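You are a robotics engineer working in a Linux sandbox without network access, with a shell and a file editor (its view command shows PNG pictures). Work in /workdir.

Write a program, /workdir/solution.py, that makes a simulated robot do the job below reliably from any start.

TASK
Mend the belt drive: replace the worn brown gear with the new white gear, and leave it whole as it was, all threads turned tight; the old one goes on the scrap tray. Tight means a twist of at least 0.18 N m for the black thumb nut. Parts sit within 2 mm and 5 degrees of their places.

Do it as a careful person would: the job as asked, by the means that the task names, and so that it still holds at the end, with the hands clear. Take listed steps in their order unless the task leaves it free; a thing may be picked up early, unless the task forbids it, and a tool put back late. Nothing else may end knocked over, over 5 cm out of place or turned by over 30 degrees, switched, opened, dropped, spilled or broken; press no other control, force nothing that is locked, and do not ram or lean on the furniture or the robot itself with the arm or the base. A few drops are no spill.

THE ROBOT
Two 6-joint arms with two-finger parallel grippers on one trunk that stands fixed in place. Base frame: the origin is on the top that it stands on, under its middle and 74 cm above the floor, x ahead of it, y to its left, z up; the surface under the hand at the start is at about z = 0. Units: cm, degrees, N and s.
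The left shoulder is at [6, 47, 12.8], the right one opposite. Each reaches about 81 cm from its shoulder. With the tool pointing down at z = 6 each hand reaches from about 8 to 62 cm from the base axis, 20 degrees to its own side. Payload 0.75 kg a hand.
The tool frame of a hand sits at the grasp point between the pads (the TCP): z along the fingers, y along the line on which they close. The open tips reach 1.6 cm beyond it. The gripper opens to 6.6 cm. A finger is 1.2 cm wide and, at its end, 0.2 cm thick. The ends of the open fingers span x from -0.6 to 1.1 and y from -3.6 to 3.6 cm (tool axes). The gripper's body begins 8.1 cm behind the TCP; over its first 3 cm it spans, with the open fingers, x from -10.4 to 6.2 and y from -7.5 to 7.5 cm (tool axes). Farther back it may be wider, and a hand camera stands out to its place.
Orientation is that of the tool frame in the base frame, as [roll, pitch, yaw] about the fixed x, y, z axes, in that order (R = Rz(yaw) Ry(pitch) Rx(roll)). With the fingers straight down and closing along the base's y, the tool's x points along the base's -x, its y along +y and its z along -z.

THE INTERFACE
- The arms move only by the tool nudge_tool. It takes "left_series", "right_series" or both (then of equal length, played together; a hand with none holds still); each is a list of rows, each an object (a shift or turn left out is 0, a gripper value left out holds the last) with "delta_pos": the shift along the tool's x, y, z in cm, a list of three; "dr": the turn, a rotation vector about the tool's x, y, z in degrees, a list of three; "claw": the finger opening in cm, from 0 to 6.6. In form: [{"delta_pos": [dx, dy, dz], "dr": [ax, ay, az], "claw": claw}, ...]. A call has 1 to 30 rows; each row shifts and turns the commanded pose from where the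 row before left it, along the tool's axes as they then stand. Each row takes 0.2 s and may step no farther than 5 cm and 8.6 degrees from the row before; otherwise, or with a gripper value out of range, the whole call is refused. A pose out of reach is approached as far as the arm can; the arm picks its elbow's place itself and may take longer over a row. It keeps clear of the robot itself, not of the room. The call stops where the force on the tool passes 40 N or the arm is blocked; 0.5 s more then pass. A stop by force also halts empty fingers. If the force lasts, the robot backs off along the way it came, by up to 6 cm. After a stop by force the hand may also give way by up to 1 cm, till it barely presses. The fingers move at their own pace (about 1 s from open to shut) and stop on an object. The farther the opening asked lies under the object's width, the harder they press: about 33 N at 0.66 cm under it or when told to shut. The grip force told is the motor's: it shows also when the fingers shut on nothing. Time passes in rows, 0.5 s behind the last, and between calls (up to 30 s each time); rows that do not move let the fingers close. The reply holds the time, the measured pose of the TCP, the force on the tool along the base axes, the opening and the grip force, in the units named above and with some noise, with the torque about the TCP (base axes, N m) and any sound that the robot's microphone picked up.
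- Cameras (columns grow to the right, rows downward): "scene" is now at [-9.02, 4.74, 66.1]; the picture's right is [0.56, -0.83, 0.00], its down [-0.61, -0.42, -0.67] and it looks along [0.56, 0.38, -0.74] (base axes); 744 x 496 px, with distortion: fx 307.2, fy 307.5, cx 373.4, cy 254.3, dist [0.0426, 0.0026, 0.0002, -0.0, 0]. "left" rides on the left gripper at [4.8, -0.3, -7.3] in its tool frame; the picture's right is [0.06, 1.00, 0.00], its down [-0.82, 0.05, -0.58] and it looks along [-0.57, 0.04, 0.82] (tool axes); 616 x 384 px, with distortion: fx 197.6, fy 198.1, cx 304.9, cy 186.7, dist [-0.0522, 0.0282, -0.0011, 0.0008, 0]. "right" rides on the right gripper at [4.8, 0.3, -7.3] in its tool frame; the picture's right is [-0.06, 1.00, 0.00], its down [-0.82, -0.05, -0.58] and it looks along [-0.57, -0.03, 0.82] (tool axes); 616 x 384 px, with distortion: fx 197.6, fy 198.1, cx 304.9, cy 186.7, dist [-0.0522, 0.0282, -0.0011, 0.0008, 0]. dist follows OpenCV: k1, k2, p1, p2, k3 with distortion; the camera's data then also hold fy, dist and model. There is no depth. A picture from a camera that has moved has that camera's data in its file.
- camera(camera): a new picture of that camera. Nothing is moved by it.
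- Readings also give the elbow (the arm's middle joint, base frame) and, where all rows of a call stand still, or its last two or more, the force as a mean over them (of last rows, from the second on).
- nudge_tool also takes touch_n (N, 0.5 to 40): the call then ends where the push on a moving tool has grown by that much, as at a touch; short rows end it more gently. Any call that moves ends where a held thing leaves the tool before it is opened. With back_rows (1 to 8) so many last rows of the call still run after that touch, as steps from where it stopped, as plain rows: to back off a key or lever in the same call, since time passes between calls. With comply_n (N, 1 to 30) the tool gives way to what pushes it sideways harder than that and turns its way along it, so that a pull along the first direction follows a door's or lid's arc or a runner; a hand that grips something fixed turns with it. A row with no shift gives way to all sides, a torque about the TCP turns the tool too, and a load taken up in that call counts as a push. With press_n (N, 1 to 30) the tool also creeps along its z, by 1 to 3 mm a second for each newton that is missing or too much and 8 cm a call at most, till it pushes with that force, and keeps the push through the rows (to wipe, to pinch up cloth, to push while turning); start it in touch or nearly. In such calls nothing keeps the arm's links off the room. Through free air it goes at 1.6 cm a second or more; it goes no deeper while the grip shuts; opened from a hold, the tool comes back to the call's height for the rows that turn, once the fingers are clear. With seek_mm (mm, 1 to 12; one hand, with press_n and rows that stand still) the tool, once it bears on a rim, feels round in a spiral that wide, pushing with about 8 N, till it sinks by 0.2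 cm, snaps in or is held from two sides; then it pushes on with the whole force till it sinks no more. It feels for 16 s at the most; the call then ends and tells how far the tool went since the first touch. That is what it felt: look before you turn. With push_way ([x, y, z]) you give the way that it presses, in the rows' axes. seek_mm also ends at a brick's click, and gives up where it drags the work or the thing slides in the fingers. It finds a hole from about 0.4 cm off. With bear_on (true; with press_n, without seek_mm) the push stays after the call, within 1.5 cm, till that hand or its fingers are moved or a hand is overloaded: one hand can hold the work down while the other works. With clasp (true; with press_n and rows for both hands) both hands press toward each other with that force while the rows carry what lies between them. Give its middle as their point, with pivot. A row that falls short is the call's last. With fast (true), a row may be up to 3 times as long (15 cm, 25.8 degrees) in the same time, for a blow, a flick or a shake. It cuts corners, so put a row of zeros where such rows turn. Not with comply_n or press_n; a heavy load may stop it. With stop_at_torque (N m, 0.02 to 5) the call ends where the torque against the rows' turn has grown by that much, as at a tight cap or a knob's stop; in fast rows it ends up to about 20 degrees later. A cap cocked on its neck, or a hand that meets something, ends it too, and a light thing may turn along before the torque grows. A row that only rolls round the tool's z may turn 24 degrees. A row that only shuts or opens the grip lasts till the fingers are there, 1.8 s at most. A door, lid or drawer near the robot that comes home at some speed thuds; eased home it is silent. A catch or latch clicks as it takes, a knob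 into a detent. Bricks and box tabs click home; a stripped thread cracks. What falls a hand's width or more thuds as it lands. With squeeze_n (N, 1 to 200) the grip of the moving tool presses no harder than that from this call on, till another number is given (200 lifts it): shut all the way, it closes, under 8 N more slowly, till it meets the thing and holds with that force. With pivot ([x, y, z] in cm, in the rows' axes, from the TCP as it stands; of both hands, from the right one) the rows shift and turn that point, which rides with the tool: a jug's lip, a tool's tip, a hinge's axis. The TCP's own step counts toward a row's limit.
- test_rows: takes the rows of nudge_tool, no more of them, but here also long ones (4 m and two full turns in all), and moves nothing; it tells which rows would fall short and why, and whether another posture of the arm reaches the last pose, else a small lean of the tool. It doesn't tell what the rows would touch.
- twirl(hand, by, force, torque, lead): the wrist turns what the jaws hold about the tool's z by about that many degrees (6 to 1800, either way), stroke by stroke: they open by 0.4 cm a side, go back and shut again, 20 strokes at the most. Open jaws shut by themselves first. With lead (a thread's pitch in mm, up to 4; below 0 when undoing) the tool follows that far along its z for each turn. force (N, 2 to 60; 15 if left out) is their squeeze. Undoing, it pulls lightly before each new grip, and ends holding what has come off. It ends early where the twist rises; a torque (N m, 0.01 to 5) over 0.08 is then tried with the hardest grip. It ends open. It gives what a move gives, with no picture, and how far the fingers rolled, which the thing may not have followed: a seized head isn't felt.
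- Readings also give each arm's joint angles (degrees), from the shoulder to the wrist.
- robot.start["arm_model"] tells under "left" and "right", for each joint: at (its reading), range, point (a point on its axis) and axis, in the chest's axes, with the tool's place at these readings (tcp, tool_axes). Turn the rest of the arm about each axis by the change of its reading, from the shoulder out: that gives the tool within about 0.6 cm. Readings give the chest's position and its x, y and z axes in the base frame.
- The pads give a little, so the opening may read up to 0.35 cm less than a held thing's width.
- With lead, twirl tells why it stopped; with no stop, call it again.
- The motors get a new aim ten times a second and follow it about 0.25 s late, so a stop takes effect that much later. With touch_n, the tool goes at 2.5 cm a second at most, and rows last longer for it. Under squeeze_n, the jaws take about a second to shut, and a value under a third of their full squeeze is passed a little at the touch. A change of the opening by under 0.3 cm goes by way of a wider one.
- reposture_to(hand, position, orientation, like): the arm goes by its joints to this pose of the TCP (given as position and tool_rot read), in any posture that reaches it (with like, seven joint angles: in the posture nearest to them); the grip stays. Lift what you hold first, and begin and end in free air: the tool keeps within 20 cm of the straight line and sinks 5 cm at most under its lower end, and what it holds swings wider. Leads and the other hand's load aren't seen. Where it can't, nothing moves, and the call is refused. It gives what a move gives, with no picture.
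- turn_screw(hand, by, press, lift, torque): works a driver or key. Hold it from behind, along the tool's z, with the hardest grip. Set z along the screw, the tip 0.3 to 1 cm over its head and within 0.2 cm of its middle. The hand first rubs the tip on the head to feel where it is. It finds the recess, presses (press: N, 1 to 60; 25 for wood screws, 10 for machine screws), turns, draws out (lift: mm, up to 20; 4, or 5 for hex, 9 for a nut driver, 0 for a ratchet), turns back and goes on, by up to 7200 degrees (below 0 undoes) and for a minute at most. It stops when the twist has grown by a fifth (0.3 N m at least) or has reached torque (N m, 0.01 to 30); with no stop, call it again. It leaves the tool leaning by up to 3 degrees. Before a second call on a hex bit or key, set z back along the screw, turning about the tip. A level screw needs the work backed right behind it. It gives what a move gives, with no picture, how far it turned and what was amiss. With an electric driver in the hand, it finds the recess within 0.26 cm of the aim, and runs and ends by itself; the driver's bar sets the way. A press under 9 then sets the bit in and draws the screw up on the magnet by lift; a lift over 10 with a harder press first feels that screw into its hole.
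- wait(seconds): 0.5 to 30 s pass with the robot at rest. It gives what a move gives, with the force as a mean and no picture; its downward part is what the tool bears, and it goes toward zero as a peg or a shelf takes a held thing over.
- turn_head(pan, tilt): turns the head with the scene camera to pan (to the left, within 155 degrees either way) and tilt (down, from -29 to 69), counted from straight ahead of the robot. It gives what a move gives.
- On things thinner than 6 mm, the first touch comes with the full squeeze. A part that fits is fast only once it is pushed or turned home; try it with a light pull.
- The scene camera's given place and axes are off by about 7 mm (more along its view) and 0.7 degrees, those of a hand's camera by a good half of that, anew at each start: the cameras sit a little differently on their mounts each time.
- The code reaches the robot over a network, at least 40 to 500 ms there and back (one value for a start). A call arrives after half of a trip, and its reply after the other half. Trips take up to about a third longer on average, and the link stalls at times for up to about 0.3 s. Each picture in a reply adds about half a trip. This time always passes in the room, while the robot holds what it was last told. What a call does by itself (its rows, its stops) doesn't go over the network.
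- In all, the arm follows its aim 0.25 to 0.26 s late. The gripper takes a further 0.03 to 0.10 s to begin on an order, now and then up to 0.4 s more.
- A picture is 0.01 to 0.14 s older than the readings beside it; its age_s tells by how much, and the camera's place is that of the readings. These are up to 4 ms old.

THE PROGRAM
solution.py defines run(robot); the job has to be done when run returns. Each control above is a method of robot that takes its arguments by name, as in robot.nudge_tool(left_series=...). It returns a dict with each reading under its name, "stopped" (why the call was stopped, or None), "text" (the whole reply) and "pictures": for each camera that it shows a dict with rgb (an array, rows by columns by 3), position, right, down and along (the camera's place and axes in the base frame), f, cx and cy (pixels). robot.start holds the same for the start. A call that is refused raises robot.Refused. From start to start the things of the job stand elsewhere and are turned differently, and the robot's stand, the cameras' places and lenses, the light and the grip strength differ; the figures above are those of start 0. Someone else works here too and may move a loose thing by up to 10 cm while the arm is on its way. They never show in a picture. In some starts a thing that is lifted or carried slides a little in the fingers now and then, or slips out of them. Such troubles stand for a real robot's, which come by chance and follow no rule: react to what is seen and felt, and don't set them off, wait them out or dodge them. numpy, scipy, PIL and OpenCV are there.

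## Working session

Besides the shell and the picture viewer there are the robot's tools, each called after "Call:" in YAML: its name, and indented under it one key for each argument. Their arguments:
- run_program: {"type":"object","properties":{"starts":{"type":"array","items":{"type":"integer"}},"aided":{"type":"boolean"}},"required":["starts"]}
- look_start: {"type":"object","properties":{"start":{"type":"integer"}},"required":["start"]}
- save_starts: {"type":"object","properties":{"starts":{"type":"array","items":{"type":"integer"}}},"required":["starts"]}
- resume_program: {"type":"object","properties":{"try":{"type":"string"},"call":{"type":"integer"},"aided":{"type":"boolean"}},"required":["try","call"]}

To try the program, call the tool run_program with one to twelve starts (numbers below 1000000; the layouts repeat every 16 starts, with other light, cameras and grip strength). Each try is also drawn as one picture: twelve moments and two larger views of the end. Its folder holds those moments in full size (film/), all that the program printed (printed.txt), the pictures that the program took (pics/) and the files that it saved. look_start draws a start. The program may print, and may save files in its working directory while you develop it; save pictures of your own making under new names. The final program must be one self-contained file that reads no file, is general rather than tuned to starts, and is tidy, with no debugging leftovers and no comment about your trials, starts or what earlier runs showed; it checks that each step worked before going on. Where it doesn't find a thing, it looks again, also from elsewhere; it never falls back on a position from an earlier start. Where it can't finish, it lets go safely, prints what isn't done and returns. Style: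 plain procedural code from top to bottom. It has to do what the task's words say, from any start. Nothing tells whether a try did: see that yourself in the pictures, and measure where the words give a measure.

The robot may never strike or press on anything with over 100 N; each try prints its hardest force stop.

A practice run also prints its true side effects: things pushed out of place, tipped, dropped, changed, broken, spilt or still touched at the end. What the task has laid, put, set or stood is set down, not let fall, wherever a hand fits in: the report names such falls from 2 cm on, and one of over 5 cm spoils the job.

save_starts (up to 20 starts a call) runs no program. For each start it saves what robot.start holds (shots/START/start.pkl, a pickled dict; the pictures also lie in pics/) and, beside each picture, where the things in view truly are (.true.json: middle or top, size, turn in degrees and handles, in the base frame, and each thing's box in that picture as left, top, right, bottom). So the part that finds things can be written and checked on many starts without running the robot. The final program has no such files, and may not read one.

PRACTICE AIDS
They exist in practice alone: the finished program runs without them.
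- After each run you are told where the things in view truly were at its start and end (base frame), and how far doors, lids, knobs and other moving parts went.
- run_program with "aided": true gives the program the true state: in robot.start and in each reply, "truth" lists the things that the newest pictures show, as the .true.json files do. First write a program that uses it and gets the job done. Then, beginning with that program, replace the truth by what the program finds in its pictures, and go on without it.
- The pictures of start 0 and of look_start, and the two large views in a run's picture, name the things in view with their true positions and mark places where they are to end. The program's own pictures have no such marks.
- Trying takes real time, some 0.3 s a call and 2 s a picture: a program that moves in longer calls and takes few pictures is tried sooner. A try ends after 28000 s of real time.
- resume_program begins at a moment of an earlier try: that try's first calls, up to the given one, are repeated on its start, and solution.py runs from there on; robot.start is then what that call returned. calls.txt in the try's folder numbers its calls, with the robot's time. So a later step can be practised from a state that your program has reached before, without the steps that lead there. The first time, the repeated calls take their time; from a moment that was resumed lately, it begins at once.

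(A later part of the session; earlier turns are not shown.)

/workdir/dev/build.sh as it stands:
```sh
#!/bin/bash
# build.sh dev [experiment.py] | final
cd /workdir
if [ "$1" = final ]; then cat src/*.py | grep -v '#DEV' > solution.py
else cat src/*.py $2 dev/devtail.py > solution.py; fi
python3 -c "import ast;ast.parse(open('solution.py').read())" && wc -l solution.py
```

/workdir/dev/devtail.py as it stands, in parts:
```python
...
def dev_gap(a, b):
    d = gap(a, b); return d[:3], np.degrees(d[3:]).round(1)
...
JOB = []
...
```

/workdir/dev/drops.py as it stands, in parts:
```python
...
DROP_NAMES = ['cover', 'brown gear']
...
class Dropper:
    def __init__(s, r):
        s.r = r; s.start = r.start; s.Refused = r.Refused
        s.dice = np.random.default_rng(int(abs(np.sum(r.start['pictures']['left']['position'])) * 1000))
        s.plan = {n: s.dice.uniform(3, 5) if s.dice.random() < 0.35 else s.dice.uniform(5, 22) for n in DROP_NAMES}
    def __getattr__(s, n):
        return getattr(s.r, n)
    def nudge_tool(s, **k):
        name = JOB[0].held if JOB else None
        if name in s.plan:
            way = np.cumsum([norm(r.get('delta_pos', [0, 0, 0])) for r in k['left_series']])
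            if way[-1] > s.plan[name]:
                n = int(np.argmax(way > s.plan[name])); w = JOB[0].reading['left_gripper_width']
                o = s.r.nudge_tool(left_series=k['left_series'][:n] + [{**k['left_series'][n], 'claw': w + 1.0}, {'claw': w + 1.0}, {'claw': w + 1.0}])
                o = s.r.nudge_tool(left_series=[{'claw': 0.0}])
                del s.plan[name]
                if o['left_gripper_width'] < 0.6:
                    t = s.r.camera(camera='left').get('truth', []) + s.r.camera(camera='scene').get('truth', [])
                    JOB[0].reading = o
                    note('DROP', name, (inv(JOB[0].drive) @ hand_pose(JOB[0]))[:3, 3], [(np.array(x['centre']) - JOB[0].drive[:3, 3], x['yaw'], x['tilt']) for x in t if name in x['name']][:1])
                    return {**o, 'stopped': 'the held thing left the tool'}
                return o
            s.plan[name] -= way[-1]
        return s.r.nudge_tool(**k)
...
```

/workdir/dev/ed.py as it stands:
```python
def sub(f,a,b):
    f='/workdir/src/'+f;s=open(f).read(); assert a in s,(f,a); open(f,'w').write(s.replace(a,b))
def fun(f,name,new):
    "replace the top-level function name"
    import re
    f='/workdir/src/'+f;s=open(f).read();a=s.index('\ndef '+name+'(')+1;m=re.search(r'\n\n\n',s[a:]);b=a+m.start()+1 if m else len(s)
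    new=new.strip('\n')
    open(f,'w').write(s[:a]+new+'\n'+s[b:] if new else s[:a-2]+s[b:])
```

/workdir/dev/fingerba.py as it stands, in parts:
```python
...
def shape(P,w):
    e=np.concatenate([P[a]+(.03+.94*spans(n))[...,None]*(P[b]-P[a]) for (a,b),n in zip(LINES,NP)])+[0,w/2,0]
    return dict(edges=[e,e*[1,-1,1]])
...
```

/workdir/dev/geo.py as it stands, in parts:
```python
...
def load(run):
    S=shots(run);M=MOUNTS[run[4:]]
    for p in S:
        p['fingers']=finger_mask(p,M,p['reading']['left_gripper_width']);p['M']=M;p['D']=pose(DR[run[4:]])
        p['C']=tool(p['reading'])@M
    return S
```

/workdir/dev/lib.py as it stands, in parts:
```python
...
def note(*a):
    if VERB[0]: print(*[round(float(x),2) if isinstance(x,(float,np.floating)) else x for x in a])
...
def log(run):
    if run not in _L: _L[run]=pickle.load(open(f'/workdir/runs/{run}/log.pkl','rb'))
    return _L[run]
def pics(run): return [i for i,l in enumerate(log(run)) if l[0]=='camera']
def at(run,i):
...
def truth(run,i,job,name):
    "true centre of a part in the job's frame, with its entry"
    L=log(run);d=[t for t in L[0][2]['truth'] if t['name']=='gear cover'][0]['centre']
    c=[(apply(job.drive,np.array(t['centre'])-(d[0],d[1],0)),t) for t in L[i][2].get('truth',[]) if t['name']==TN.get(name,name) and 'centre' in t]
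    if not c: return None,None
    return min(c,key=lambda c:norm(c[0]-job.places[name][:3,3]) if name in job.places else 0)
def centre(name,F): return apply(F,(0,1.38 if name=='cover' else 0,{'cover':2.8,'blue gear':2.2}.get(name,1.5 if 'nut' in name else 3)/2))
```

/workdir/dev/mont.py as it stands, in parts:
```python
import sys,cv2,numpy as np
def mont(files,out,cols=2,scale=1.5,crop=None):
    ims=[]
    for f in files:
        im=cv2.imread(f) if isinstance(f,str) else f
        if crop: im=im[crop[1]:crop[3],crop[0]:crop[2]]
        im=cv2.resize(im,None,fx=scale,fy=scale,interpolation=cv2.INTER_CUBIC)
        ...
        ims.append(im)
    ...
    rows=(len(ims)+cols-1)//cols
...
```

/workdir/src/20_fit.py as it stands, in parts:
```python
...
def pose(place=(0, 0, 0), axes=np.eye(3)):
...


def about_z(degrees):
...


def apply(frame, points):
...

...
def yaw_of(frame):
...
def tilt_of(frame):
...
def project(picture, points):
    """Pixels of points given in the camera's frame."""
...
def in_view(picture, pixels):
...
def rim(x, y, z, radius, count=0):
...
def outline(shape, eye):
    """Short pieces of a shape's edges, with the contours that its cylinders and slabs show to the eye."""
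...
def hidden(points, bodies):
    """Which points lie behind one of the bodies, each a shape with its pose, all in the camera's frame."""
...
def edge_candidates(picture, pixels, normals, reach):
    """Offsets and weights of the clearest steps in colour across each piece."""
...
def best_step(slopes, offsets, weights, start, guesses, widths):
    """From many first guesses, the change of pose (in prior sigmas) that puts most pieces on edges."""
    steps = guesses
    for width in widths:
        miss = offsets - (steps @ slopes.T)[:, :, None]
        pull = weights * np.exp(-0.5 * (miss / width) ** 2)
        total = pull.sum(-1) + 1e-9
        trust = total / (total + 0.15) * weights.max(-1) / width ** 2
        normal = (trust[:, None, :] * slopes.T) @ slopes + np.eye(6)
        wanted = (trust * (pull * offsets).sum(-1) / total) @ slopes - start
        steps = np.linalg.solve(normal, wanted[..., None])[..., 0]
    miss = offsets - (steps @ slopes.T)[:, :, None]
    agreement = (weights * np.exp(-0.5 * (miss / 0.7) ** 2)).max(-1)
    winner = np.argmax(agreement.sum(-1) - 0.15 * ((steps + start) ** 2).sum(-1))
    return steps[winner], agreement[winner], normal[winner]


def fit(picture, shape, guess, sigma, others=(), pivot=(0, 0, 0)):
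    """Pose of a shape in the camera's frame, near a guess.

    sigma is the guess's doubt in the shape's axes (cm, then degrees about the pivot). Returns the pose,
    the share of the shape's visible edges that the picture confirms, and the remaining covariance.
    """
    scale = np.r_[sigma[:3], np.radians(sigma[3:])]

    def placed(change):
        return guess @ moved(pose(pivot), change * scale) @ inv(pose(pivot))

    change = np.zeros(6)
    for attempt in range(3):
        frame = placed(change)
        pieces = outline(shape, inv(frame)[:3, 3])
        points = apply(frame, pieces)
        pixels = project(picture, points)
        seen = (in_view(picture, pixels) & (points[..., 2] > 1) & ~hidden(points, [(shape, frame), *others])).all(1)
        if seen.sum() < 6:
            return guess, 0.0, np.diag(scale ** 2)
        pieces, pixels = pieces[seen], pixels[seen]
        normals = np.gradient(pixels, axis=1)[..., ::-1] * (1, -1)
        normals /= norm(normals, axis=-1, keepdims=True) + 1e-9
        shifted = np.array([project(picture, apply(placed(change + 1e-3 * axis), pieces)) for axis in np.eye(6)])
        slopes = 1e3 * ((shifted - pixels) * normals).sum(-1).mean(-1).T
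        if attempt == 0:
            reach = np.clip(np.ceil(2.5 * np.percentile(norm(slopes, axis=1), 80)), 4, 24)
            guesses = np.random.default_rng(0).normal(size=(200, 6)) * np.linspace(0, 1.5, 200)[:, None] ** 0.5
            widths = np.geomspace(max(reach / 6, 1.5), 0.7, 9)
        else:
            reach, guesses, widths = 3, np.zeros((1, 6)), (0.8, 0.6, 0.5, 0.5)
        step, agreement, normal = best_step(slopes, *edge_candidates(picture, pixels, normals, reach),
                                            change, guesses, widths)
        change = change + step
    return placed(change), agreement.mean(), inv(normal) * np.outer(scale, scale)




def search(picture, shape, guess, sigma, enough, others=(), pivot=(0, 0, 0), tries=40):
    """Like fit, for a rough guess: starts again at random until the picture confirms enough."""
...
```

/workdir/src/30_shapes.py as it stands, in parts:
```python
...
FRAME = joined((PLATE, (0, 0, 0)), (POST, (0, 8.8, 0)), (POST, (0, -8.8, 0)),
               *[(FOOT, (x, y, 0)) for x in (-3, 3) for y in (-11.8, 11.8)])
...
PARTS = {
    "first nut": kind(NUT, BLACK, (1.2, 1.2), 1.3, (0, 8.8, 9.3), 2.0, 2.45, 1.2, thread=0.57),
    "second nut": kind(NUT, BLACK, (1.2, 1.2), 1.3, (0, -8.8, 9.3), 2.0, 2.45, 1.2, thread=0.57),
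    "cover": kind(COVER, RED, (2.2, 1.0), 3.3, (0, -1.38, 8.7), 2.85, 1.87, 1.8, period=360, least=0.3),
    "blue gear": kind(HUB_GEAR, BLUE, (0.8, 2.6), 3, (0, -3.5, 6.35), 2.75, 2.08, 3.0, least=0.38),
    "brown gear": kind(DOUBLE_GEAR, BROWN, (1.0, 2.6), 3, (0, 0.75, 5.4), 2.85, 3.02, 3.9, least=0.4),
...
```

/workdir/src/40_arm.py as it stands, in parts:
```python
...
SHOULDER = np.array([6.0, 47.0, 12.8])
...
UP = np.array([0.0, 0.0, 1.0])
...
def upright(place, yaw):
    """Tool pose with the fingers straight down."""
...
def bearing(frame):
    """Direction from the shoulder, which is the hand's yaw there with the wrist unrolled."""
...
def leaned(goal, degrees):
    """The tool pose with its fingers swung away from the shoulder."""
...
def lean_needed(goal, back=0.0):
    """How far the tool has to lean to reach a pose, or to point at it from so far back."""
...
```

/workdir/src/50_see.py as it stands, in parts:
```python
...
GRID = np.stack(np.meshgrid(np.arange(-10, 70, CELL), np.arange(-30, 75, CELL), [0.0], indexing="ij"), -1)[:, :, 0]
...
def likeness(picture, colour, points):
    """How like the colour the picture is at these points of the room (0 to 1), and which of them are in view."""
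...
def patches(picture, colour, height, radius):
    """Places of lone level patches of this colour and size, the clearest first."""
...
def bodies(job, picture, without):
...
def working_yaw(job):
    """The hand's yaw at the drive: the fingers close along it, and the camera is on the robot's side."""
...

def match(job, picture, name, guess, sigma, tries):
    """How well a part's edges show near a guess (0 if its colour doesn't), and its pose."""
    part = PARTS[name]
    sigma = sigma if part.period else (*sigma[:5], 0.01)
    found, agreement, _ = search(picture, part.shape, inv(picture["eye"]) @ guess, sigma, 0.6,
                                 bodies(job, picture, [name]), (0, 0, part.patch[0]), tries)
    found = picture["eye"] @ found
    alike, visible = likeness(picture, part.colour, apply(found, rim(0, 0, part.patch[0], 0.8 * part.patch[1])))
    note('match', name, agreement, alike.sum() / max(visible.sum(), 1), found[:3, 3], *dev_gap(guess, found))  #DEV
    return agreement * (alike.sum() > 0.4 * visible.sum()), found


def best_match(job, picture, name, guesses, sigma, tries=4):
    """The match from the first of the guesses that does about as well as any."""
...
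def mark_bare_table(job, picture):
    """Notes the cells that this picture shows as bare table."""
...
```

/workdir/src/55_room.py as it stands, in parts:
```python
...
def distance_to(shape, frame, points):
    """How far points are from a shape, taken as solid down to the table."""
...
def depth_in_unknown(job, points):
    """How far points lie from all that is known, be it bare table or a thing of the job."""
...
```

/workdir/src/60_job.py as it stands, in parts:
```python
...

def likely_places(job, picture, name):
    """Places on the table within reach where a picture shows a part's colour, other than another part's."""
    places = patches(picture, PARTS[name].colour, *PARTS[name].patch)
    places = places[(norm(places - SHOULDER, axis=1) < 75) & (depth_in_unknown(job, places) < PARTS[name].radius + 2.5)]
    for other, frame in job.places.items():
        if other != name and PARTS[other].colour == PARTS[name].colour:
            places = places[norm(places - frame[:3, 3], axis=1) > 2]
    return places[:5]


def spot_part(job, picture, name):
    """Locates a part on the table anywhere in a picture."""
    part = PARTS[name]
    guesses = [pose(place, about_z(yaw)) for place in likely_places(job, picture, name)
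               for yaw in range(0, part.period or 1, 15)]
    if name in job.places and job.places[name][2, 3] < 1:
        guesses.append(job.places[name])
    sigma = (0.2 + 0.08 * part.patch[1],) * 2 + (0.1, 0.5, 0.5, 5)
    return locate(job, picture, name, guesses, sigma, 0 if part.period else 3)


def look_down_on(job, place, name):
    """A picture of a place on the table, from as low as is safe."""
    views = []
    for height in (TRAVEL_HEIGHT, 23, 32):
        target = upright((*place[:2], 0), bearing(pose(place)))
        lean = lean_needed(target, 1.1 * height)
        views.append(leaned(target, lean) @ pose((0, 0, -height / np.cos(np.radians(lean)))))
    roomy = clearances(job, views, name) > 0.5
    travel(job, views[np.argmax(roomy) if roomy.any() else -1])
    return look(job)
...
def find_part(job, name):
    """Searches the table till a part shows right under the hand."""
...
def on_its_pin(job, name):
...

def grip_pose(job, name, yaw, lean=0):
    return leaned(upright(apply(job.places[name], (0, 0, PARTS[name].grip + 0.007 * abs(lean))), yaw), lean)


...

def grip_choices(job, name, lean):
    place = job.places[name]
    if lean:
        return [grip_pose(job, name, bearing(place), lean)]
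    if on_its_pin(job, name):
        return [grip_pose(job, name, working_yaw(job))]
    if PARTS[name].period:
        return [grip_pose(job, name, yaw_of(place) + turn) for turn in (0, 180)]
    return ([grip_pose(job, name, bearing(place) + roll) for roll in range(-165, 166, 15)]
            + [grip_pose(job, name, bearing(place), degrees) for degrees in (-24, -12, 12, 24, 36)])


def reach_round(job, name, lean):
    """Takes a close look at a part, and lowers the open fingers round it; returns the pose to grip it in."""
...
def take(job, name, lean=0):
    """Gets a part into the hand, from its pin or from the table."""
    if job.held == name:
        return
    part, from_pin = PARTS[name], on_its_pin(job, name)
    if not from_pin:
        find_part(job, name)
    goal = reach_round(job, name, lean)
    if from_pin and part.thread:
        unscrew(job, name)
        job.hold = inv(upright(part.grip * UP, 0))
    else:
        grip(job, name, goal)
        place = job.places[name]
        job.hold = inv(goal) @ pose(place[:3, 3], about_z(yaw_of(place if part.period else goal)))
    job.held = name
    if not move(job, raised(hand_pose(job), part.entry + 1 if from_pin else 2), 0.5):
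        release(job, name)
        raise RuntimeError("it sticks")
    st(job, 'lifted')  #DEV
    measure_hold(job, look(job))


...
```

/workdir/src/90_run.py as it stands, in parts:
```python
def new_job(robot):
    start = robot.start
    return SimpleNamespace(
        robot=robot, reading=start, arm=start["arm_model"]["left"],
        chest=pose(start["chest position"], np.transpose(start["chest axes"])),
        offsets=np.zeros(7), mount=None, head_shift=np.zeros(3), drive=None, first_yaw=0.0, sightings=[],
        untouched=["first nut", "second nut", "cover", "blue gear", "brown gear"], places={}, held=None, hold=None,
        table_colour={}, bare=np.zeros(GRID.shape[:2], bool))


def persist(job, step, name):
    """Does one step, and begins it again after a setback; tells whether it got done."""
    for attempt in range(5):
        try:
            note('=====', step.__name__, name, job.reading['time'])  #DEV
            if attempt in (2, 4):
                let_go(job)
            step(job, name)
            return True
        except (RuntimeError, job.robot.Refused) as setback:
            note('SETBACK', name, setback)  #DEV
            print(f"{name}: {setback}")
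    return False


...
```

```bash
cd /workdir && cat > tmp/e.py <<'E'
import sys;sys.path.insert(0,'dev')
from ed import *
fun('60_job.py','likely_places','''
def likely_places(job, picture, name, level=0):
    """Places within reach, on the table or at a level on the drive, where a picture shows a part's colour."""
    part = PARTS[name]
    places = patches(picture, part.colour, level + part.patch[0], part.patch[1])
    likely = (norm(places - SHOULDER, axis=1) < 75) & (depth_in_unknown(job, places) < part.radius + 2.5)
    if level > 3:
        likely &= distance_to(FRAME, job.drive, places) < 0
    for other, frame in job.places.items():
        if other != name and PARTS[other].colour == part.colour:
            likely &= distance_to(PARTS[other].shape, frame, places + level * UP) > 0.7
    return places[likely][:5] + level * UP
''')
fun('60_job.py','spot_part','''
def spot_part(job, picture, name):
    """Locates a part in a picture: level on the table, or after a setback also askew or on the drive."""
    part = PARTS[name]
    spread, tries = 0.2 + 0.08 * part.patch[1], 0 if part.period else 3

    def guesses(*levels):
        return [pose(place, about_z(yaw)) for level in levels for place in likely_places(job, picture, name, level)
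                for yaw in range(0, part.period or 1, 15)]

    last = [job.places[name]] if name in job.places else []
    agreement, found = best_match(job, picture, name, guesses(0) + last, (spread, spread, 0.1, 0.5, 0.5, 5), tries)
    if job.setbacks and agreement < part.least + 0.15:
        askew = best_match(job, picture, name, guesses(0.5, 5.5, 8.5, 10), (spread, spread, 0.6, 7, 7, 5), tries)
        agreement, found = max((agreement, found), (askew[0] - 0.08, askew[1]), key=lambda entry: entry[0])
    note('SPOT', name, agreement)  #DEV
    if agreement > part.least:
        job.places[name] = found
    return agreement > part.least
''')
fun('60_job.py','grip_pose','''
def stance(place, yaw):
    """A part's pose turned to this yaw; a slight tilt counts as level."""
    return place @ pose(axes=about_z(yaw - yaw_of(place))) if tilt_of(place) > 6 else pose(place[:3, 3], about_z(yaw))


def grip_pose(job, name, yaw, lean=0):
    return leaned(stance(job.places[name], yaw) @ upright((PARTS[name].grip + 0.007 * abs(lean)) * UP, 0), lean)
''')
fun('60_job.py','grip_choices','''
def grip_choices(job, name, lean):
    place = job.places[name]
    lean = max(lean, lean_needed(upright(place[:3, 3] + 6.5 * UP, 0)))
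    if on_its_pin(job, name) and not lean:
        return [grip_pose(job, name, working_yaw(job))]
    if PARTS[name].period:
        return [grip_pose(job, name, yaw_of(place) + turn, lean) for turn in (0, 180)]
    if lean:
        return [grip_pose(job, name, bearing(place), lean)]
    return ([grip_pose(job, name, bearing(place) + roll) for roll in range(-165, 166, 15)]
            + [grip_pose(job, name, bearing(place), degrees) for degrees in (-24, -12, 12, 24, 36)])
''')
sub('60_job.py','''    part, from_pin = PARTS[name], on_its_pin(job, name)
    if not from_pin:
        find_part(job, name)
''','''    if not on_its_pin(job, name):
        find_part(job, name)
    part, from_pin = PARTS[name], on_its_pin(job, name)
''')
sub('60_job.py','''inv(goal) @ pose(place[:3, 3], about_z(yaw_of(place if part.period else goal)))''','''inv(goal) @ stance(place, yaw_of(place if part.period else goal))''')
sub('90_run.py','table_colour={}, ','table_colour={}, setbacks=0, ')
sub('90_run.py','for attempt in range(5):','for job.setbacks in range(5):')
sub('90_run.py','if attempt in (2, 4):','if job.setbacks in (2, 4):')
E
python3 tmp/e.py; cat > tmp/a.py <<'E'
import sys;sys.path.insert(0,'dev')
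from lib import *
import lib,os
from multiprocessing import Pool
def one(d):
    run=os.path.basename(d);out=[];bare=np.zeros(GRID.shape[:2],bool);k=0
    for i in pics(run):
        r=log(run)[i][2]
        if 'job' not in r or not r['job']['sightings'] or r['eye'][2,3]<20: continue
        job,p=at(run,i);job.bare=bare;mark_bare_table(job,p)
        if log(run)[i][1]['camera']!='left' or 'tray' not in job.places: continue
        k+=1
        if k>14 or k%2: continue
        job.setbacks=1;P0=dict(job.places)
        for name in list(PARTS)[1:-1]:
            job.places={n:f for n,f in P0.items() if n!=name};sc=[]
            lib.note=lambda *a: a[0]=='SPOT' and sc.append(a[2])
            t0=time.process_time();ok=spot_part(job,p,name);F=job.places.get(name)
            c,t=truth(run,i,job,name)
            if c is None and name in P0: c=centre(name,P0[name])
            out.append((run,i,name,ok,sc[0],F,c,t and t['tilt'],time.process_time()-t0))
    return out
with Pool(2) as P: res=sum(P.map(one,sorted(glob.glob('runs/013_*')+glob.glob('runs/012_start2[46]')),1),[])
pickle.dump(res,open('tmp/spot.pkl','wb'))
for n in list(PARTS)[1:-1]:
    R=[r for r in res if r[2]==n];good=[r for r in R if r[3] and r[6] is not None and norm(centre(n,r[5])-r[6])<1];bad=[r for r in R if r[3] and not any(r is g for g in good)]
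    print(n,len(R),'good',len(good),'on drive',sum(r[6][2]>5 for r in good),'bad',len(bad),'cpu',np.mean([r[8] for r in R]).round(1))
    for r in bad[:8]: print('   ',r[0],r[1],round(r[4],2),centre(n,r[5]),round(tilt_of(r[5])),r[6],r[7])
E
timeout 570 python3 tmp/a.py
```

```text
second nut 84 good 26 on drive 16 bad 9 cpu 1.3
    012_start24 133 0.54 [-0.88 64.56  1.75] 37 [29.76 25.81 13.  ] 1
    012_start24 225 0.67 [23.51 11.67  0.75] 0 [29.67  8.17 10.6 ] 0
    013_start33 34 0.55 [37.92 19.72 11.4 ] 3 [38.54 17.96 10.  ] 0
    013_start33 372 0.47 [55.49 10.7   0.67] 0 [27.08 13.92  0.8 ] 0
    013_start35 34 0.66 [40.45 10.58 11.49] 4 [41.12  8.73 10.  ] 0
    013_start35 259 0.52 [ 0.23 -6.9   2.99] 3 [28.71  8.72  1.  ] 29
    013_start36 353 0.48 [28.5   9.46  1.84] 23 [28.17  7.54  0.8 ] 0
    013_start37 187 0.59 [-0.72 68.57  1.82] 29 [30.03 48.03  0.8 ] 0
cover 84 good 38 on drive 30 bad 12 cpu 5.8
    012_start24 33 0.5 [33.8   6.31  1.46] 0 [29.65 16.93 10.1 ] 0
    012_start24 103 0.68 [23.72  6.91  1.48] 0 [29.67 16.91 10.1 ] 0
    012_start24 118 0.57 [23.62  6.86  1.46] 0 [29.67 16.91 10.1 ] 0
    012_start26 108 0.6 [31.92  2.93  1.39] 0 [38.55 15.64 10.1 ] 0
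    012_start26 148 0.73 [43.3  19.12  1.41] 0 [38.55 15.64 10.1 ] 0
    013_start34 36 0.53 [38.81 10.87  1.38] 0 [34.33 22.07 10.1 ] 0
    013_start34 332 0.44 [29.53 12.06 10.96] 10 [10.88 19.15  1.4 ] 0
    013_start35 34 0.64 [45.33  6.25  2.62] 11 [41.04 17.53 10.1 ] 0
blue gear 84 good 13 on drive 7 bad 0 cpu 1.0
brown gear 84 good 7 on drive 7 bad 0 cpu 1.0
white gear 84 good 30 on drive 1 bad 1 cpu 1.1
    013_start32 237 0.62 [64.61 11.53  2.88] 21 [37.49 30.48  1.5 ] 0
```

```bash
cd /workdir && cat > tmp/b.py <<'E'
import sys;sys.path.insert(0,'dev')
from lib import *
import lib,os,re
def frac(job,p,name,F):
    F=inv(p['eye'])@F;sh=PARTS[name].shape
    pts=apply(F,outline(sh,inv(F)[:3,3]));u=project(p,pts)
    s=(in_view(p,u)&(pts[...,2]>1)&~hidden(pts,[(sh,F),*bodies(job,p,[name])])).all(1)
    return s.sum(),s.mean()
out={}
for d in sorted(glob.glob('runs/012_*'))[::2]:
    run=os.path.basename(d);best={}
    for l in open(d+'/say.txt'):
        m=re.match(r'(\d+) match (\D+) ([\d.]+) ([\d.]+) \[([^]]*)\]',l)
        if m and float(m[3])>best.get((int(m[1]),m[2]),(0,))[0]: best[int(m[1]),m[2]]=(float(m[3]),np.array(m[5].split(),float))
    for (i,name),(a,x) in best.items():
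        if a<PARTS[name].least: continue
        job,p=at(run,i)
        F=pose(x,job.places[name][:3,:3] if name in job.places else np.eye(3))
        out.setdefault((name[-9:] if 'nut' not in name else 'nut','held' if job.held else 'far' if p['eye'][2,3]-x[2]>18 else 'near'),[]).append((*frac(job,p,name,F),a))
for k,v in sorted(out.items()): print(k,len(v),np.percentile(v,[0,10,50],axis=0).T.round(2).tolist())
res=pickle.load(open('tmp/spot.pkl','rb'))
for r in res:
    if r[3] and not (r[6] is not None and norm(centre(r[2],r[5])-r[6])<1):
        job,p=at(r[0],r[1]);print(r[2],round(r[4],2),np.array(frac(job,p,r[2],r[5])),end='; ')
E
python3 tmp/b.py
```

```text
('blue gear', 'far') 8 [[59.0, 59.0, 59.0], [0.87, 0.87, 0.87], [0.53, 0.56, 0.63]]
('blue gear', 'held') 25 [[35.0, 35.0, 36.0], [0.51, 0.51, 0.53], [0.45, 0.49, 0.56]]
('blue gear', 'near') 24 [[49.0, 50.3, 53.0], [0.72, 0.74, 0.78], [0.55, 0.6, 0.66]]
('cover', 'far') 6 [[69.0, 69.0, 78.0], [0.75, 0.75, 0.85], [0.43, 0.44, 0.48]]
('cover', 'held') 24 [[54.0, 55.0, 57.0], [0.59, 0.6, 0.62], [0.36, 0.39, 0.48]]
('cover', 'near') 24 [[69.0, 72.3, 77.0], [0.75, 0.79, 0.84], [0.44, 0.46, 0.56]]
('hite gear', 'far') 12 [[51.0, 51.0, 51.0], [1.0, 1.0, 1.0], [0.81, 0.82, 0.86]]
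('hite gear', 'held') 13 [[33.0, 33.2, 35.0], [0.65, 0.65, 0.69], [0.64, 0.65, 0.74]]
('hite gear', 'near') 12 [[40.0, 41.0, 44.0], [0.78, 0.8, 0.86], [0.77, 0.77, 0.82]]
('nut', 'far') 14 [[38.0, 38.0, 39.0], [0.76, 0.76, 0.78], [0.6, 0.62, 0.66]]
('nut', 'held') 48 [[24.0, 24.0, 25.0], [0.48, 0.48, 0.5], [0.55, 0.59, 0.7]]
('nut', 'near') 229 [[38.0, 38.0, 38.0], [0.76, 0.76, 0.76], [0.55, 0.64, 0.7]]
('rown gear', 'far') 6 [[44.0, 44.5, 48.0], [0.86, 0.87, 0.94], [0.63, 0.65, 0.72]]
('rown gear', 'held') 12 [[34.0, 34.0, 35.0], [0.67, 0.67, 0.69], [0.51, 0.54, 0.64]]
('rown gear', 'near') 12 [[38.0, 39.1, 43.0], [0.75, 0.77, 0.84], [0.51, 0.56, 0.65]]
('tray', 'far') 12 [[44.0, 44.0, 44.0], [1.0, 1.0, 1.0], [0.63, 0.67, 0.74]]
cover 0.5 [10.    0.11]; cover 0.68 [26.    0.28]; cover 0.57 [26.    0.28]; second nut 0.54 [40.   0.8]; second nut 0.67 [6.   0.12]; cover 0.6 [32.    0.35]; cover 0.73 [14.    0.15]; white gear 0.62 [17.    0.33]; second nut 0.55 [14.    0.28]; second nut 0.47 [40.   0.8]; cover 0.53 [12.    0.13]; cover 0.44 [24.    0.26]; second nut 0.66 [11.    0.22]; cover 0.64 [17.    0.18]; second nut 0.52 [7.   0.14]; cover 0.6 [26.    0.28]; second nut 0.48 [33.    0.66]; second nut 0.59 [41.    0.82]; cover 0.73 [19.    0.21]; cover 0.33 [21.    0.23]; cover 0.31 [24.    0.26]; second nut 0.57 [14.    0.28]; 
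```

```bash
cd /workdir && cat > tmp/e.py <<'E'
import sys;sys.path.insert(0,'dev')
from ed import *
sub('20_fit.py','''Returns the pose,
    the share of the shape's visible edges that the picture confirms, and the remaining covariance.''','''Returns the pose,
    the share of the shape's visible edges that the picture confirms, and the share that is visible.''')
sub('20_fit.py','return guess, 0.0, np.diag(scale ** 2)','return guess, 0.0, 0.0')
sub('20_fit.py','''        step, agreement, normal = best_step(slopes, *edge_candidates(picture, pixels, normals, reach),
                                            change, guesses, widths)''','''        step, agreement = best_step(slopes, *edge_candidates(picture, pixels, normals, reach), change, guesses, widths)''')
sub('20_fit.py','''agreement.mean(), inv(normal) * np.outer(scale, scale)


''','''agreement.mean(), seen.mean()
''')
sub('20_fit.py','return steps[winner], agreement[winner], normal[winner]','return steps[winner], agreement[winner]')
fun('50_see.py','match','''
def match(job, picture, name, guess, sigma, tries):
    """How well a part's edges show near a guess, and its pose; the part has to be in good view and of its colour."""
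    part = PARTS[name]
    sigma = sigma if part.period else (*sigma[:5], 0.01)
    found, agreement, shown = search(picture, part.shape, inv(picture["eye"]) @ guess, sigma, 0.6,
                                     bodies(job, picture, [name]), (0, 0, part.patch[0]), tries)
    found = picture["eye"] @ found
    agreement *= min(1, shown / (0.45 if name == job.held else 0.7)) ** 2
    alike, visible = likeness(picture, part.colour, apply(found, rim(0, 0, part.patch[0], 0.8 * part.patch[1])))
    if agreement > 0.25: note('match', name, agreement, alike.sum() / max(visible.sum(), 1), found[:3, 3], *dev_gap(guess, found))  #DEV
    return agreement * (alike.sum() > 0.4 * visible.sum() and tilt_of(found) < 22), found
''')
E
python3 tmp/e.py; timeout 570 python3 tmp/a.py
```

```text
second nut 84 good 25 on drive 15 bad 1 cpu 1.4
    013_start33 372 0.47 [55.49 10.7   0.67] 0 [27.08 13.92  0.8 ] 0
cover 84 good 43 on drive 37 bad 1 cpu 6.6
    012_start26 108 0.31 [38.5  12.98  9.99] 8 [38.55 15.64 10.1 ] 0
blue gear 84 good 11 on drive 6 bad 0 cpu 1.0
brown gear 84 good 4 on drive 4 bad 0 cpu 1.0
white gear 84 good 23 on drive 1 bad 0 cpu 1.3
```

```bash
cd /workdir && python3 - <<'E'
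s=open('dev/drops.py').read()
s=s.replace("""        s.plan = {n: s.dice.uniform(3, 5) if s.dice.random() < 0.35 else s.dice.uniform(5, 22) for n in DROP_NAMES}
""","""        s.plan = {}; s.seen = set()
""").replace("""        if name in s.plan:
""","""        key = (name, 'brown gear' not in JOB[0].untouched and name != 'brown gear') if name else None
        if name and key not in s.seen:
            s.seen.add(key)
            if name in DROP_NAMES or (s.dice.random() < 0.6 and (key[1] or 'nut' not in name)): s.plan[name] = s.dice.uniform(3, 8)
        if name in s.plan:
""")
open('dev/drops.py','w').write(s)
E
dev/build.sh dev dev/drops.py
```

```text
1246 solution.py
```

Call:
run_program:
  starts: [32,42,43,44,45,46,47,40]
  aided: true

```text
start 32: the program ran to its end; ended at 1105 s after 732 calls; force stops 0; side effects: none; picture: runs/014_start32/film.png
truly, at the start (base frame, cm): white gear middle [37.6, 30.7, 1.5], turned -112.0 degrees; blue gear middle [29.5, 23.5, 7.5], turned -90.0 degrees; gear cover middle [29.5, 27.0, 10.1], turned -90.0 degrees; black thumb nut middle [29.5, 35.8, 10.0], turned -90.0 degrees; black thumb nut middle [29.5, 18.2, 10.0], turned -90.0 degrees; worn brown gear middle [29.5, 27.8, 6.9], turned -90.0 degrees; scrap tray top [31.5, 0.0, 0.4], turned -93.0 degrees; drive leaflet middle [56.4, 27.8, 13.3], turned -86.0 degrees; feeder leaflet middle [57.4, -54.0, 13.3], turned -90.0 degrees; green sensor middle [26.5, -19.5, 2.8], turned -90.0 degrees; sensor stand middle [26.5, -19.5, 0.9], turned -90.0 degrees
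truly, at the end (base frame, cm): white gear middle [29.5, 27.8, 6.9], turned 65.0 degrees; blue gear middle [29.5, 23.5, 7.5], turned -92.0 degrees; gear cover middle [29.6, 27.0, 10.1], turned -90.0 degrees; black thumb nut middle [29.5, 35.8, 10.0], turned -168.0 degrees; black thumb nut middle [29.5, 18.2, 10.0], turned -152.0 degrees; worn brown gear middle [31.3, -0.1, 1.9], turned -151.0 degrees; scrap tray top [31.5, 0.0, 0.4], turned -93.0 degrees; scrap tray middle [31.5, 0.0, 1.1], turned -93.0 degrees; green sensor middle [26.5, -19.5, 2.8], turned -90.0 degrees; sensor stand middle [26.5, -19.5, 0.9], turned -90.0 degrees; orange bridge middle [11.0, -8.0, 1.1], turned -86.0 degrees; feeder leaflet middle [57.4, -54.0, 13.3], turned -90.0 degrees; drive leaflet middle [56.4, 27.8, 13.3], turned -86.0 degrees; blue pusher middle [5.0, -24.0, 2.5], turned -98.0 degrees
cover: it slipped out of the fingers
blue gear: it slipped out of the fingers
brown gear: it slipped out of the fingers
white gear: it slipped out of the fingers
blue gear: it slipped out of the fingers
cover: it slipped out of the fingers
calls 733 pics 128 cpu 77

start 42: the program ran to its end; ended at 980 s after 750 calls; force stops 0; side effects: none; picture: runs/014_start42/film.png
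truly, at the start (base frame, cm): white gear middle [28.4, 45.5, 1.5], turned -119.0 degrees; blue gear middle [39.5, 13.5, 7.5], turned -90.0 degrees; gear cover middle [39.5, 17.0, 10.1], turned -90.0 degrees; black thumb nut middle [39.5, 25.8, 10.0], turned -90.0 degrees; black thumb nut middle [39.5, 8.2, 10.0], turned -90.0 degrees; worn brown gear middle [39.5, 17.8, 6.9], turned -90.0 degrees; scrap tray top [41.5, -10.0, 0.4], turned -93.0 degrees; green sensor middle [36.5, -29.5, 2.8], turned -90.0 degrees; blue pusher middle [15.0, -34.0, 2.5], turned -98.0 degrees; sensor stand middle [36.5, -29.5, 0.9], turned -90.0 degrees; drive leaflet middle [61.0, 21.7, 13.3], turned -107.0 degrees; orange bridge middle [21.0, -18.0, 1.1], turned -86.0 degrees
truly, at the end (base frame, cm): white gear middle [39.4, 17.7, 6.9], turned -119.0 degrees; blue gear middle [39.5, 13.5, 7.5], turned -86.0 degrees; gear cover middle [39.5, 16.9, 10.1], turned -90.0 degrees; black thumb nut middle [39.0, 35.4, 1.3], turned 162.0 degrees; black thumb nut middle [39.5, 8.2, 10.0], turned 141.0 degrees; worn brown gear middle [41.1, -10.1, 1.9], turned -108.0 degrees; scrap tray top [41.5, -10.0, 0.4], turned -93.0 degrees; scrap tray middle [41.5, -10.0, 1.1], turned -93.0 degrees; drive leaflet middle [61.0, 21.7, 13.3], turned -107.0 degrees; green sensor middle [36.5, -29.5, 2.8], turned -90.0 degrees; blue pusher middle [15.0, -34.0, 2.5], turned -98.0 degrees; sensor stand middle [36.5, -29.5, 0.9], turned -90.0 degrees; orange bridge middle [21.0, -18.0, 1.1], turned -86.0 degrees
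cover: it slipped out of the fingers
brown gear: it slipped out of the fingers
brown gear: it isn't on its pin
blue gear: it slipped out of the fingers
cover: it slipped out of the fingers
first nut: it slipped out of the fingers
first nut: it is nowhere to be seen
first nut: it is nowhere to be seen
first nut: it is nowhere to be seen
first nut: it is nowhere to be seen
Not done: mount (first nut), check scrapped (brown gear)
calls 751 pics 152 cpu 145

start 43: the program ran to its end; ended at 1003 s after 824 calls; force stops 0; side effects: none; picture: runs/014_start43/film.png
truly, at the start (base frame, cm): white gear middle [49.7, 20.2, 1.5], turned -49.0 degrees; blue gear middle [39.5, 13.5, 7.5], turned -90.0 degrees; gear cover middle [39.5, 17.0, 10.1], turned -90.0 degrees; black thumb nut middle [39.5, 25.8, 10.0], turned -90.0 degrees; black thumb nut middle [39.5, 8.2, 10.0], turned -90.0 degrees; worn brown gear middle [39.5, 17.8, 6.9], turned -90.0 degrees; scrap tray top [41.5, -10.0, 0.4], turned -93.0 degrees; scrap tray middle [41.5, -10.0, 1.1], turned -93.0 degrees; orange bridge middle [21.0, -18.0, 1.1], turned -86.0 degrees; green sensor middle [36.5, -29.5, 2.8], turned -90.0 degrees; sensor stand middle [36.5, -29.5, 0.9], turned -90.0 degrees; drive leaflet middle [65.5, 15.8, 13.3], turned -89.0 degrees; blue pusher middle [15.0, -34.0, 2.5], turned -98.0 degrees
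truly, at the end (base frame, cm): white gear middle [39.5, 17.8, 6.9], turned 90.0 degrees; blue gear middle [39.5, 13.5, 7.5], turned -91.0 degrees; gear cover middle [39.5, 17.0, 10.1], turned -90.0 degrees; black thumb nut middle [39.5, 25.8, 10.0], turned -159.0 degrees; black thumb nut middle [39.5, 8.2, 10.0], turned 151.0 degrees; worn brown gear middle [41.1, -10.1, 1.9], turned -107.0 degrees; scrap tray top [41.5, -10.0, 0.4], turned -93.0 degrees; scrap tray middle [41.5, -10.0, 1.1], turned -93.0 degrees; orange bridge middle [21.0, -18.0, 1.1], turned -86.0 degrees; green sensor middle [36.5, -29.5, 2.8], turned -90.0 degrees; blue pusher middle [15.0, -34.0, 2.5], turned -98.0 degrees; sensor stand middle [36.5, -29.5, 0.9], turned -90.0 degrees; drive leaflet middle [65.5, 15.8, 13.3], turned -89.0 degrees
cover: it slipped out of the fingers
blue gear: it slipped out of the fingers
brown gear: it slipped out of the fingers
white gear: it slipped out of the fingers
blue gear: it slipped out of the fingers
cover: it slipped out of the fingers
calls 825 pics 127 cpu 81

start 44: the program ran to its end; ended at 380 s after 239 calls; force stops 0; side effects: drive cover is still touched; picture: runs/014_start44/film.png
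truly, at the start (base frame, cm): white gear middle [32.2, 35.8, 1.5], turned -99.0 degrees; blue gear middle [29.5, 13.5, 7.5], turned -90.0 degrees; gear cover middle [29.5, 17.0, 10.1], turned -90.0 degrees; black thumb nut middle [29.5, 25.8, 10.0], turned -90.0 degrees; black thumb nut middle [29.5, 8.2, 10.0], turned -90.0 degrees; worn brown gear middle [29.5, 17.8, 6.9], turned -90.0 degrees; scrap tray top [31.5, -10.0, 0.4], turned -93.0 degrees; green sensor middle [26.5, -29.5, 2.8], turned -90.0 degrees; sensor stand middle [26.5, -29.5, 0.9], turned -90.0 degrees; feeder leaflet middle [57.4, -64.0, 13.3], turned -90.0 degrees
truly, at the end (base frame, cm): white gear middle [32.2, 35.8, 1.5], turned -99.0 degrees; blue gear middle [29.5, 13.5, 7.5], turned -90.0 degrees; gear cover middle [29.5, 17.0, 12.9], turned -90.0 degrees; black thumb nut middle [17.3, 25.9, 0.8], turned 168.0 degrees; black thumb nut middle [17.4, 7.6, 0.8], turned -175.0 degrees; worn brown gear middle [29.5, 17.8, 6.9], turned -90.0 degrees; scrap tray top [31.5, -10.0, 0.4], turned -93.0 degrees; drive leaflet middle [55.6, 6.6, 13.3], turned -97.0 degrees; scrap tray middle [31.5, -10.0, 1.1], turned -93.0 degrees; green sensor middle [26.5, -29.5, 2.8], turned -90.0 degrees; sensor stand middle [26.5, -29.5, 0.9], turned -90.0 degrees; feeder leaflet middle [57.4, -64.0, 13.3], turned -90.0 degrees; orange bridge middle [11.0, -18.0, 1.1], turned -86.0 degrees
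cover: it slipped out of the fingers
cover: its place is out of reach
cover: its place is out of reach
cover: its place is out of reach
cover: its place is out of reach
Not done: lay aside (cover), lay aside (blue gear), scrap (brown gear), mount (white gear), mount (blue gear), mount (cover), mount (second nut), mount (first nut), check scrapped (brown gear)
hand: its place is out of reach
hand: its place is out of reach
hand: its place is out of reach
hand: its place is out of reach
hand: its place is out of reach
calls 240 pics 48 cpu 45

start 45: the program ran to its end; ended at 1810 s after 1141 calls; force stops 0; side effects: none; picture: runs/014_start45/film.png
truly, at the start (base frame, cm): white gear middle [43.6, 27.8, 1.5], turned 17.0 degrees; blue gear middle [34.5, 23.5, 7.5], turned -90.0 degrees; gear cover middle [34.5, 27.0, 10.1], turned -90.0 degrees; black thumb nut middle [34.5, 35.8, 10.0], turned -90.0 degrees; black thumb nut middle [34.5, 18.2, 10.0], turned -90.0 degrees; worn brown gear middle [34.5, 27.8, 6.9], turned -90.0 degrees; scrap tray top [36.5, 0.0, 0.4], turned -93.0 degrees; drive leaflet middle [61.5, 24.2, 13.3], turned -86.0 degrees; green sensor middle [31.5, -19.5, 2.8], turned -90.0 degrees; feeder leaflet middle [62.4, -54.0, 13.3], turned -90.0 degrees; sensor stand middle [31.5, -19.5, 0.9], turned -90.0 degrees; scrap tray middle [36.5, 0.0, 1.1], turned -93.0 degrees; blue pusher middle [10.0, -24.0, 2.5], turned -98.0 degrees
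truly, at the end (base frame, cm): white gear middle [34.5, 27.7, 6.9], turned 166.0 degrees; blue gear middle [34.5, 23.5, 7.5], turned -92.0 degrees; gear cover middle [34.6, 26.9, 10.1], turned -90.0 degrees; black thumb nut middle [34.5, 35.8, 10.1], turned 129.0 degrees; black thumb nut middle [34.5, 18.2, 10.0], turned -155.0 degrees; worn brown gear middle [36.5, 0.0, 1.9], turned -112.0 degrees; scrap tray top [36.5, 0.0, 0.4], turned -93.0 degrees; drive leaflet middle [61.5, 24.2, 13.3], turned -86.0 degrees; scrap tray middle [36.5, 0.0, 1.1], turned -93.0 degrees; green sensor middle [31.5, -19.5, 2.8], turned -90.0 degrees; feeder leaflet middle [62.4, -54.0, 13.3], turned -90.0 degrees; sensor stand middle [31.5, -19.5, 0.9], turned -90.0 degrees; blue pusher middle [10.0, -24.0, 2.5], turned -98.0 degrees
cover: it slipped out of the fingers
blue gear: it slipped out of the fingers
brown gear: it slipped out of the fingers
white gear: it slipped out of the fingers
blue gear: it slipped out of the fingers
cover: it slipped out of the fingers
first nut: it slipped out of the fingers
first nut: it doesn't run down its thread
first nut: it doesn't run down its thread
first nut: it doesn't run down its thread
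first nut: it doesn't run down its thread
Not done: mount (first nut), check scrapped (brown gear)
calls 1142 pics 188 cpu 101

start 46: the program ran to its end; ended at 925 s after 733 calls; force stops 0; side effects: none; picture: runs/014_start46/film.png
truly, at the start (base frame, cm): white gear middle [12.9, 35.2, 1.5], turned -71.0 degrees; blue gear middle [34.5, 23.5, 7.5], turned -90.0 degrees; gear cover middle [34.5, 27.0, 10.1], turned -90.0 degrees; black thumb nut middle [34.5, 35.8, 10.0], turned -90.0 degrees; black thumb nut middle [34.5, 18.2, 10.0], turned -90.0 degrees; worn brown gear middle [34.5, 27.8, 6.9], turned -90.0 degrees; scrap tray top [36.5, 0.0, 0.4], turned -93.0 degrees; drive leaflet middle [55.4, 39.3, 13.3], turned -103.0 degrees; green sensor middle [31.5, -19.5, 2.8], turned -90.0 degrees; feeder leaflet middle [62.4, -54.0, 13.3], turned -90.0 degrees; sensor stand middle [31.5, -19.5, 0.9], turned -90.0 degrees; blue pusher middle [10.0, -24.0, 2.5], turned -98.0 degrees
truly, at the end (base frame, cm): white gear middle [34.5, 27.7, 6.9], turned 2.0 degrees; blue gear middle [34.5, 23.5, 7.5], turned -113.0 degrees; gear cover middle [34.5, 26.9, 10.1], turned -90.0 degrees; black thumb nut middle [34.5, 35.8, 10.0], turned 148.0 degrees; black thumb nut middle [34.5, 18.2, 10.0], turned -156.0 degrees; worn brown gear middle [36.3, -0.2, 1.9], turned -114.0 degrees; scrap tray top [36.5, 0.0, 0.4], turned -93.0 degrees; scrap tray middle [36.5, 0.0, 1.1], turned -93.0 degrees; green sensor middle [31.5, -19.5, 2.8], turned -90.0 degrees; orange bridge middle [16.0, -8.0, 1.1], turned -86.0 degrees; sensor stand middle [31.5, -19.5, 0.9], turned -90.0 degrees; blue pusher middle [10.0, -24.0, 2.5], turned -98.0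 degrees; feeder leaflet middle [62.4, -54.0, 13.3], turned -90.0 degrees; drive leaflet middle [55.4, 39.3, 13.3], turned -103.0 degrees
cover: it slipped out of the fingers
blue gear: it slipped out of the fingers
brown gear: it slipped out of the fingers
white gear: it slipped out of the fingers
blue gear: it slipped out of the fingers
blue gear: it isn't where it was
cover: it slipped out of the fingers
second nut: it slipped out of the fingers
calls 734 pics 134 cpu 76

start 47: the program ran to its end; ended at 1138 s after 766 calls; force stops 0; side effects: none; picture: runs/014_start47/film.png
truly, at the start (base frame, cm): white gear middle [34.8, 48.8, 1.5], turned 65.0 degrees; blue gear middle [34.5, 18.5, 7.5], turned -90.0 degrees; gear cover middle [34.5, 22.0, 10.1], turned -90.0 degrees; black thumb nut middle [34.5, 30.8, 10.0], turned -90.0 degrees; black thumb nut middle [34.5, 13.2, 10.0], turned -90.0 degrees; worn brown gear middle [34.5, 22.8, 6.9], turned -90.0 degrees; scrap tray top [36.5, -5.0, 0.4], turned -93.0 degrees; green sensor middle [31.5, -24.5, 2.8], turned -90.0 degrees; sensor stand middle [31.5, -24.5, 0.9], turned -90.0 degrees; drive leaflet middle [58.5, 25.2, 13.3], turned -83.0 degrees; blue pusher middle [10.0, -29.0, 2.5], turned -98.0 degrees; feeder leaflet middle [62.4, -59.0, 13.3], turned -90.0 degrees
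truly, at the end (base frame, cm): white gear middle [34.5, 22.7, 6.9], turned 61.0 degrees; blue gear middle [34.5, 18.5, 7.5], turned -97.0 degrees; gear cover middle [34.5, 21.9, 10.1], turned -90.0 degrees; black thumb nut middle [34.5, 30.8, 10.0], turned -166.0 degrees; black thumb nut middle [34.5, 13.2, 10.0], turned 169.0 degrees; worn brown gear middle [36.5, -5.0, 1.9], turned -109.0 degrees; scrap tray top [36.5, -5.0, 0.4], turned -93.0 degrees; scrap tray middle [36.5, -5.0, 1.1], turned -93.0 degrees; green sensor middle [31.5, -24.5, 2.8], turned -90.0 degrees; orange bridge middle [16.0, -13.0, 1.1], turned -86.0 degrees; sensor stand middle [31.5, -24.5, 0.9], turned -90.0 degrees; drive leaflet middle [58.5, 25.2, 13.3], turned -83.0 degrees; blue pusher middle [10.0, -29.0, 2.5], turned -98.0 degrees; feeder leaflet middle [62.4, -59.0, 13.3], turned -90.0 degrees
cover: it slipped out of the fingers
blue gear: it slipped out of the fingers
brown gear: it slipped out of the fingers
blue gear: it slipped out of the fingers
cover: it slipped out of the fingers
second nut: it slipped out of the fingers
calls 767 pics 124 cpu 62

start 40: the program ran to its end; ended at 1192 s after 751 calls; force stops 0; side effects: none; picture: runs/014_start40/film.png
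truly, at the start (base frame, cm): white gear middle [11.7, 32.9, 1.5], turned -100.0 degrees; blue gear middle [29.5, 13.5, 7.5], turned -90.0 degrees; gear cover middle [29.5, 17.0, 10.1], turned -90.0 degrees; black thumb nut middle [29.5, 25.8, 10.0], turned -90.0 degrees; black thumb nut middle [29.5, 8.2, 10.0], turned -90.0 degrees; worn brown gear middle [29.5, 17.8, 6.9], turned -90.0 degrees; scrap tray top [31.5, -10.0, 0.4], turned -93.0 degrees; green sensor middle [26.5, -29.5, 2.8], turned -90.0 degrees; sensor stand middle [26.5, -29.5, 0.9], turned -90.0 degrees; drive leaflet middle [51.0, 20.5, 13.3], turned -88.0 degrees; feeder leaflet middle [57.4, -64.0, 13.3], turned -90.0 degrees
truly, at the end (base frame, cm): white gear middle [29.5, 17.7, 6.9], turned -29.0 degrees; blue gear middle [29.5, 13.5, 7.5], turned -91.0 degrees; gear cover middle [29.5, 16.9, 10.1], turned -90.0 degrees; black thumb nut middle [29.5, 25.8, 10.0], turned -160.0 degrees; black thumb nut middle [29.5, 8.2, 10.0], turned 51.0 degrees; worn brown gear middle [31.9, -10.2, 1.9], turned -104.0 degrees; scrap tray top [31.5, -10.0, 0.4], turned -93.0 degrees; scrap tray middle [31.5, -10.0, 1.1], turned -93.0 degrees; green sensor middle [26.5, -29.5, 2.8], turned -90.0 degrees; orange bridge middle [11.0, -18.0, 1.1], turned -86.0 degrees; sensor stand middle [26.5, -29.5, 0.9], turned -90.0 degrees; drive leaflet middle [51.0, 20.5, 13.3], turned -88.0 degrees; feeder leaflet middle [57.4, -64.0, 13.3], turned -90.0 degrees; blue pusher middle [5.0, -34.0, 2.5], turned -98.0 degrees
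cover: it slipped out of the fingers
brown gear: it slipped out of the fingers
white gear: it slipped out of the fingers
blue gear: it slipped out of the fingers
cover: it slipped out of the fingers
first nut: it slipped out of the fingers
calls 752 pics 127 cpu 63
```

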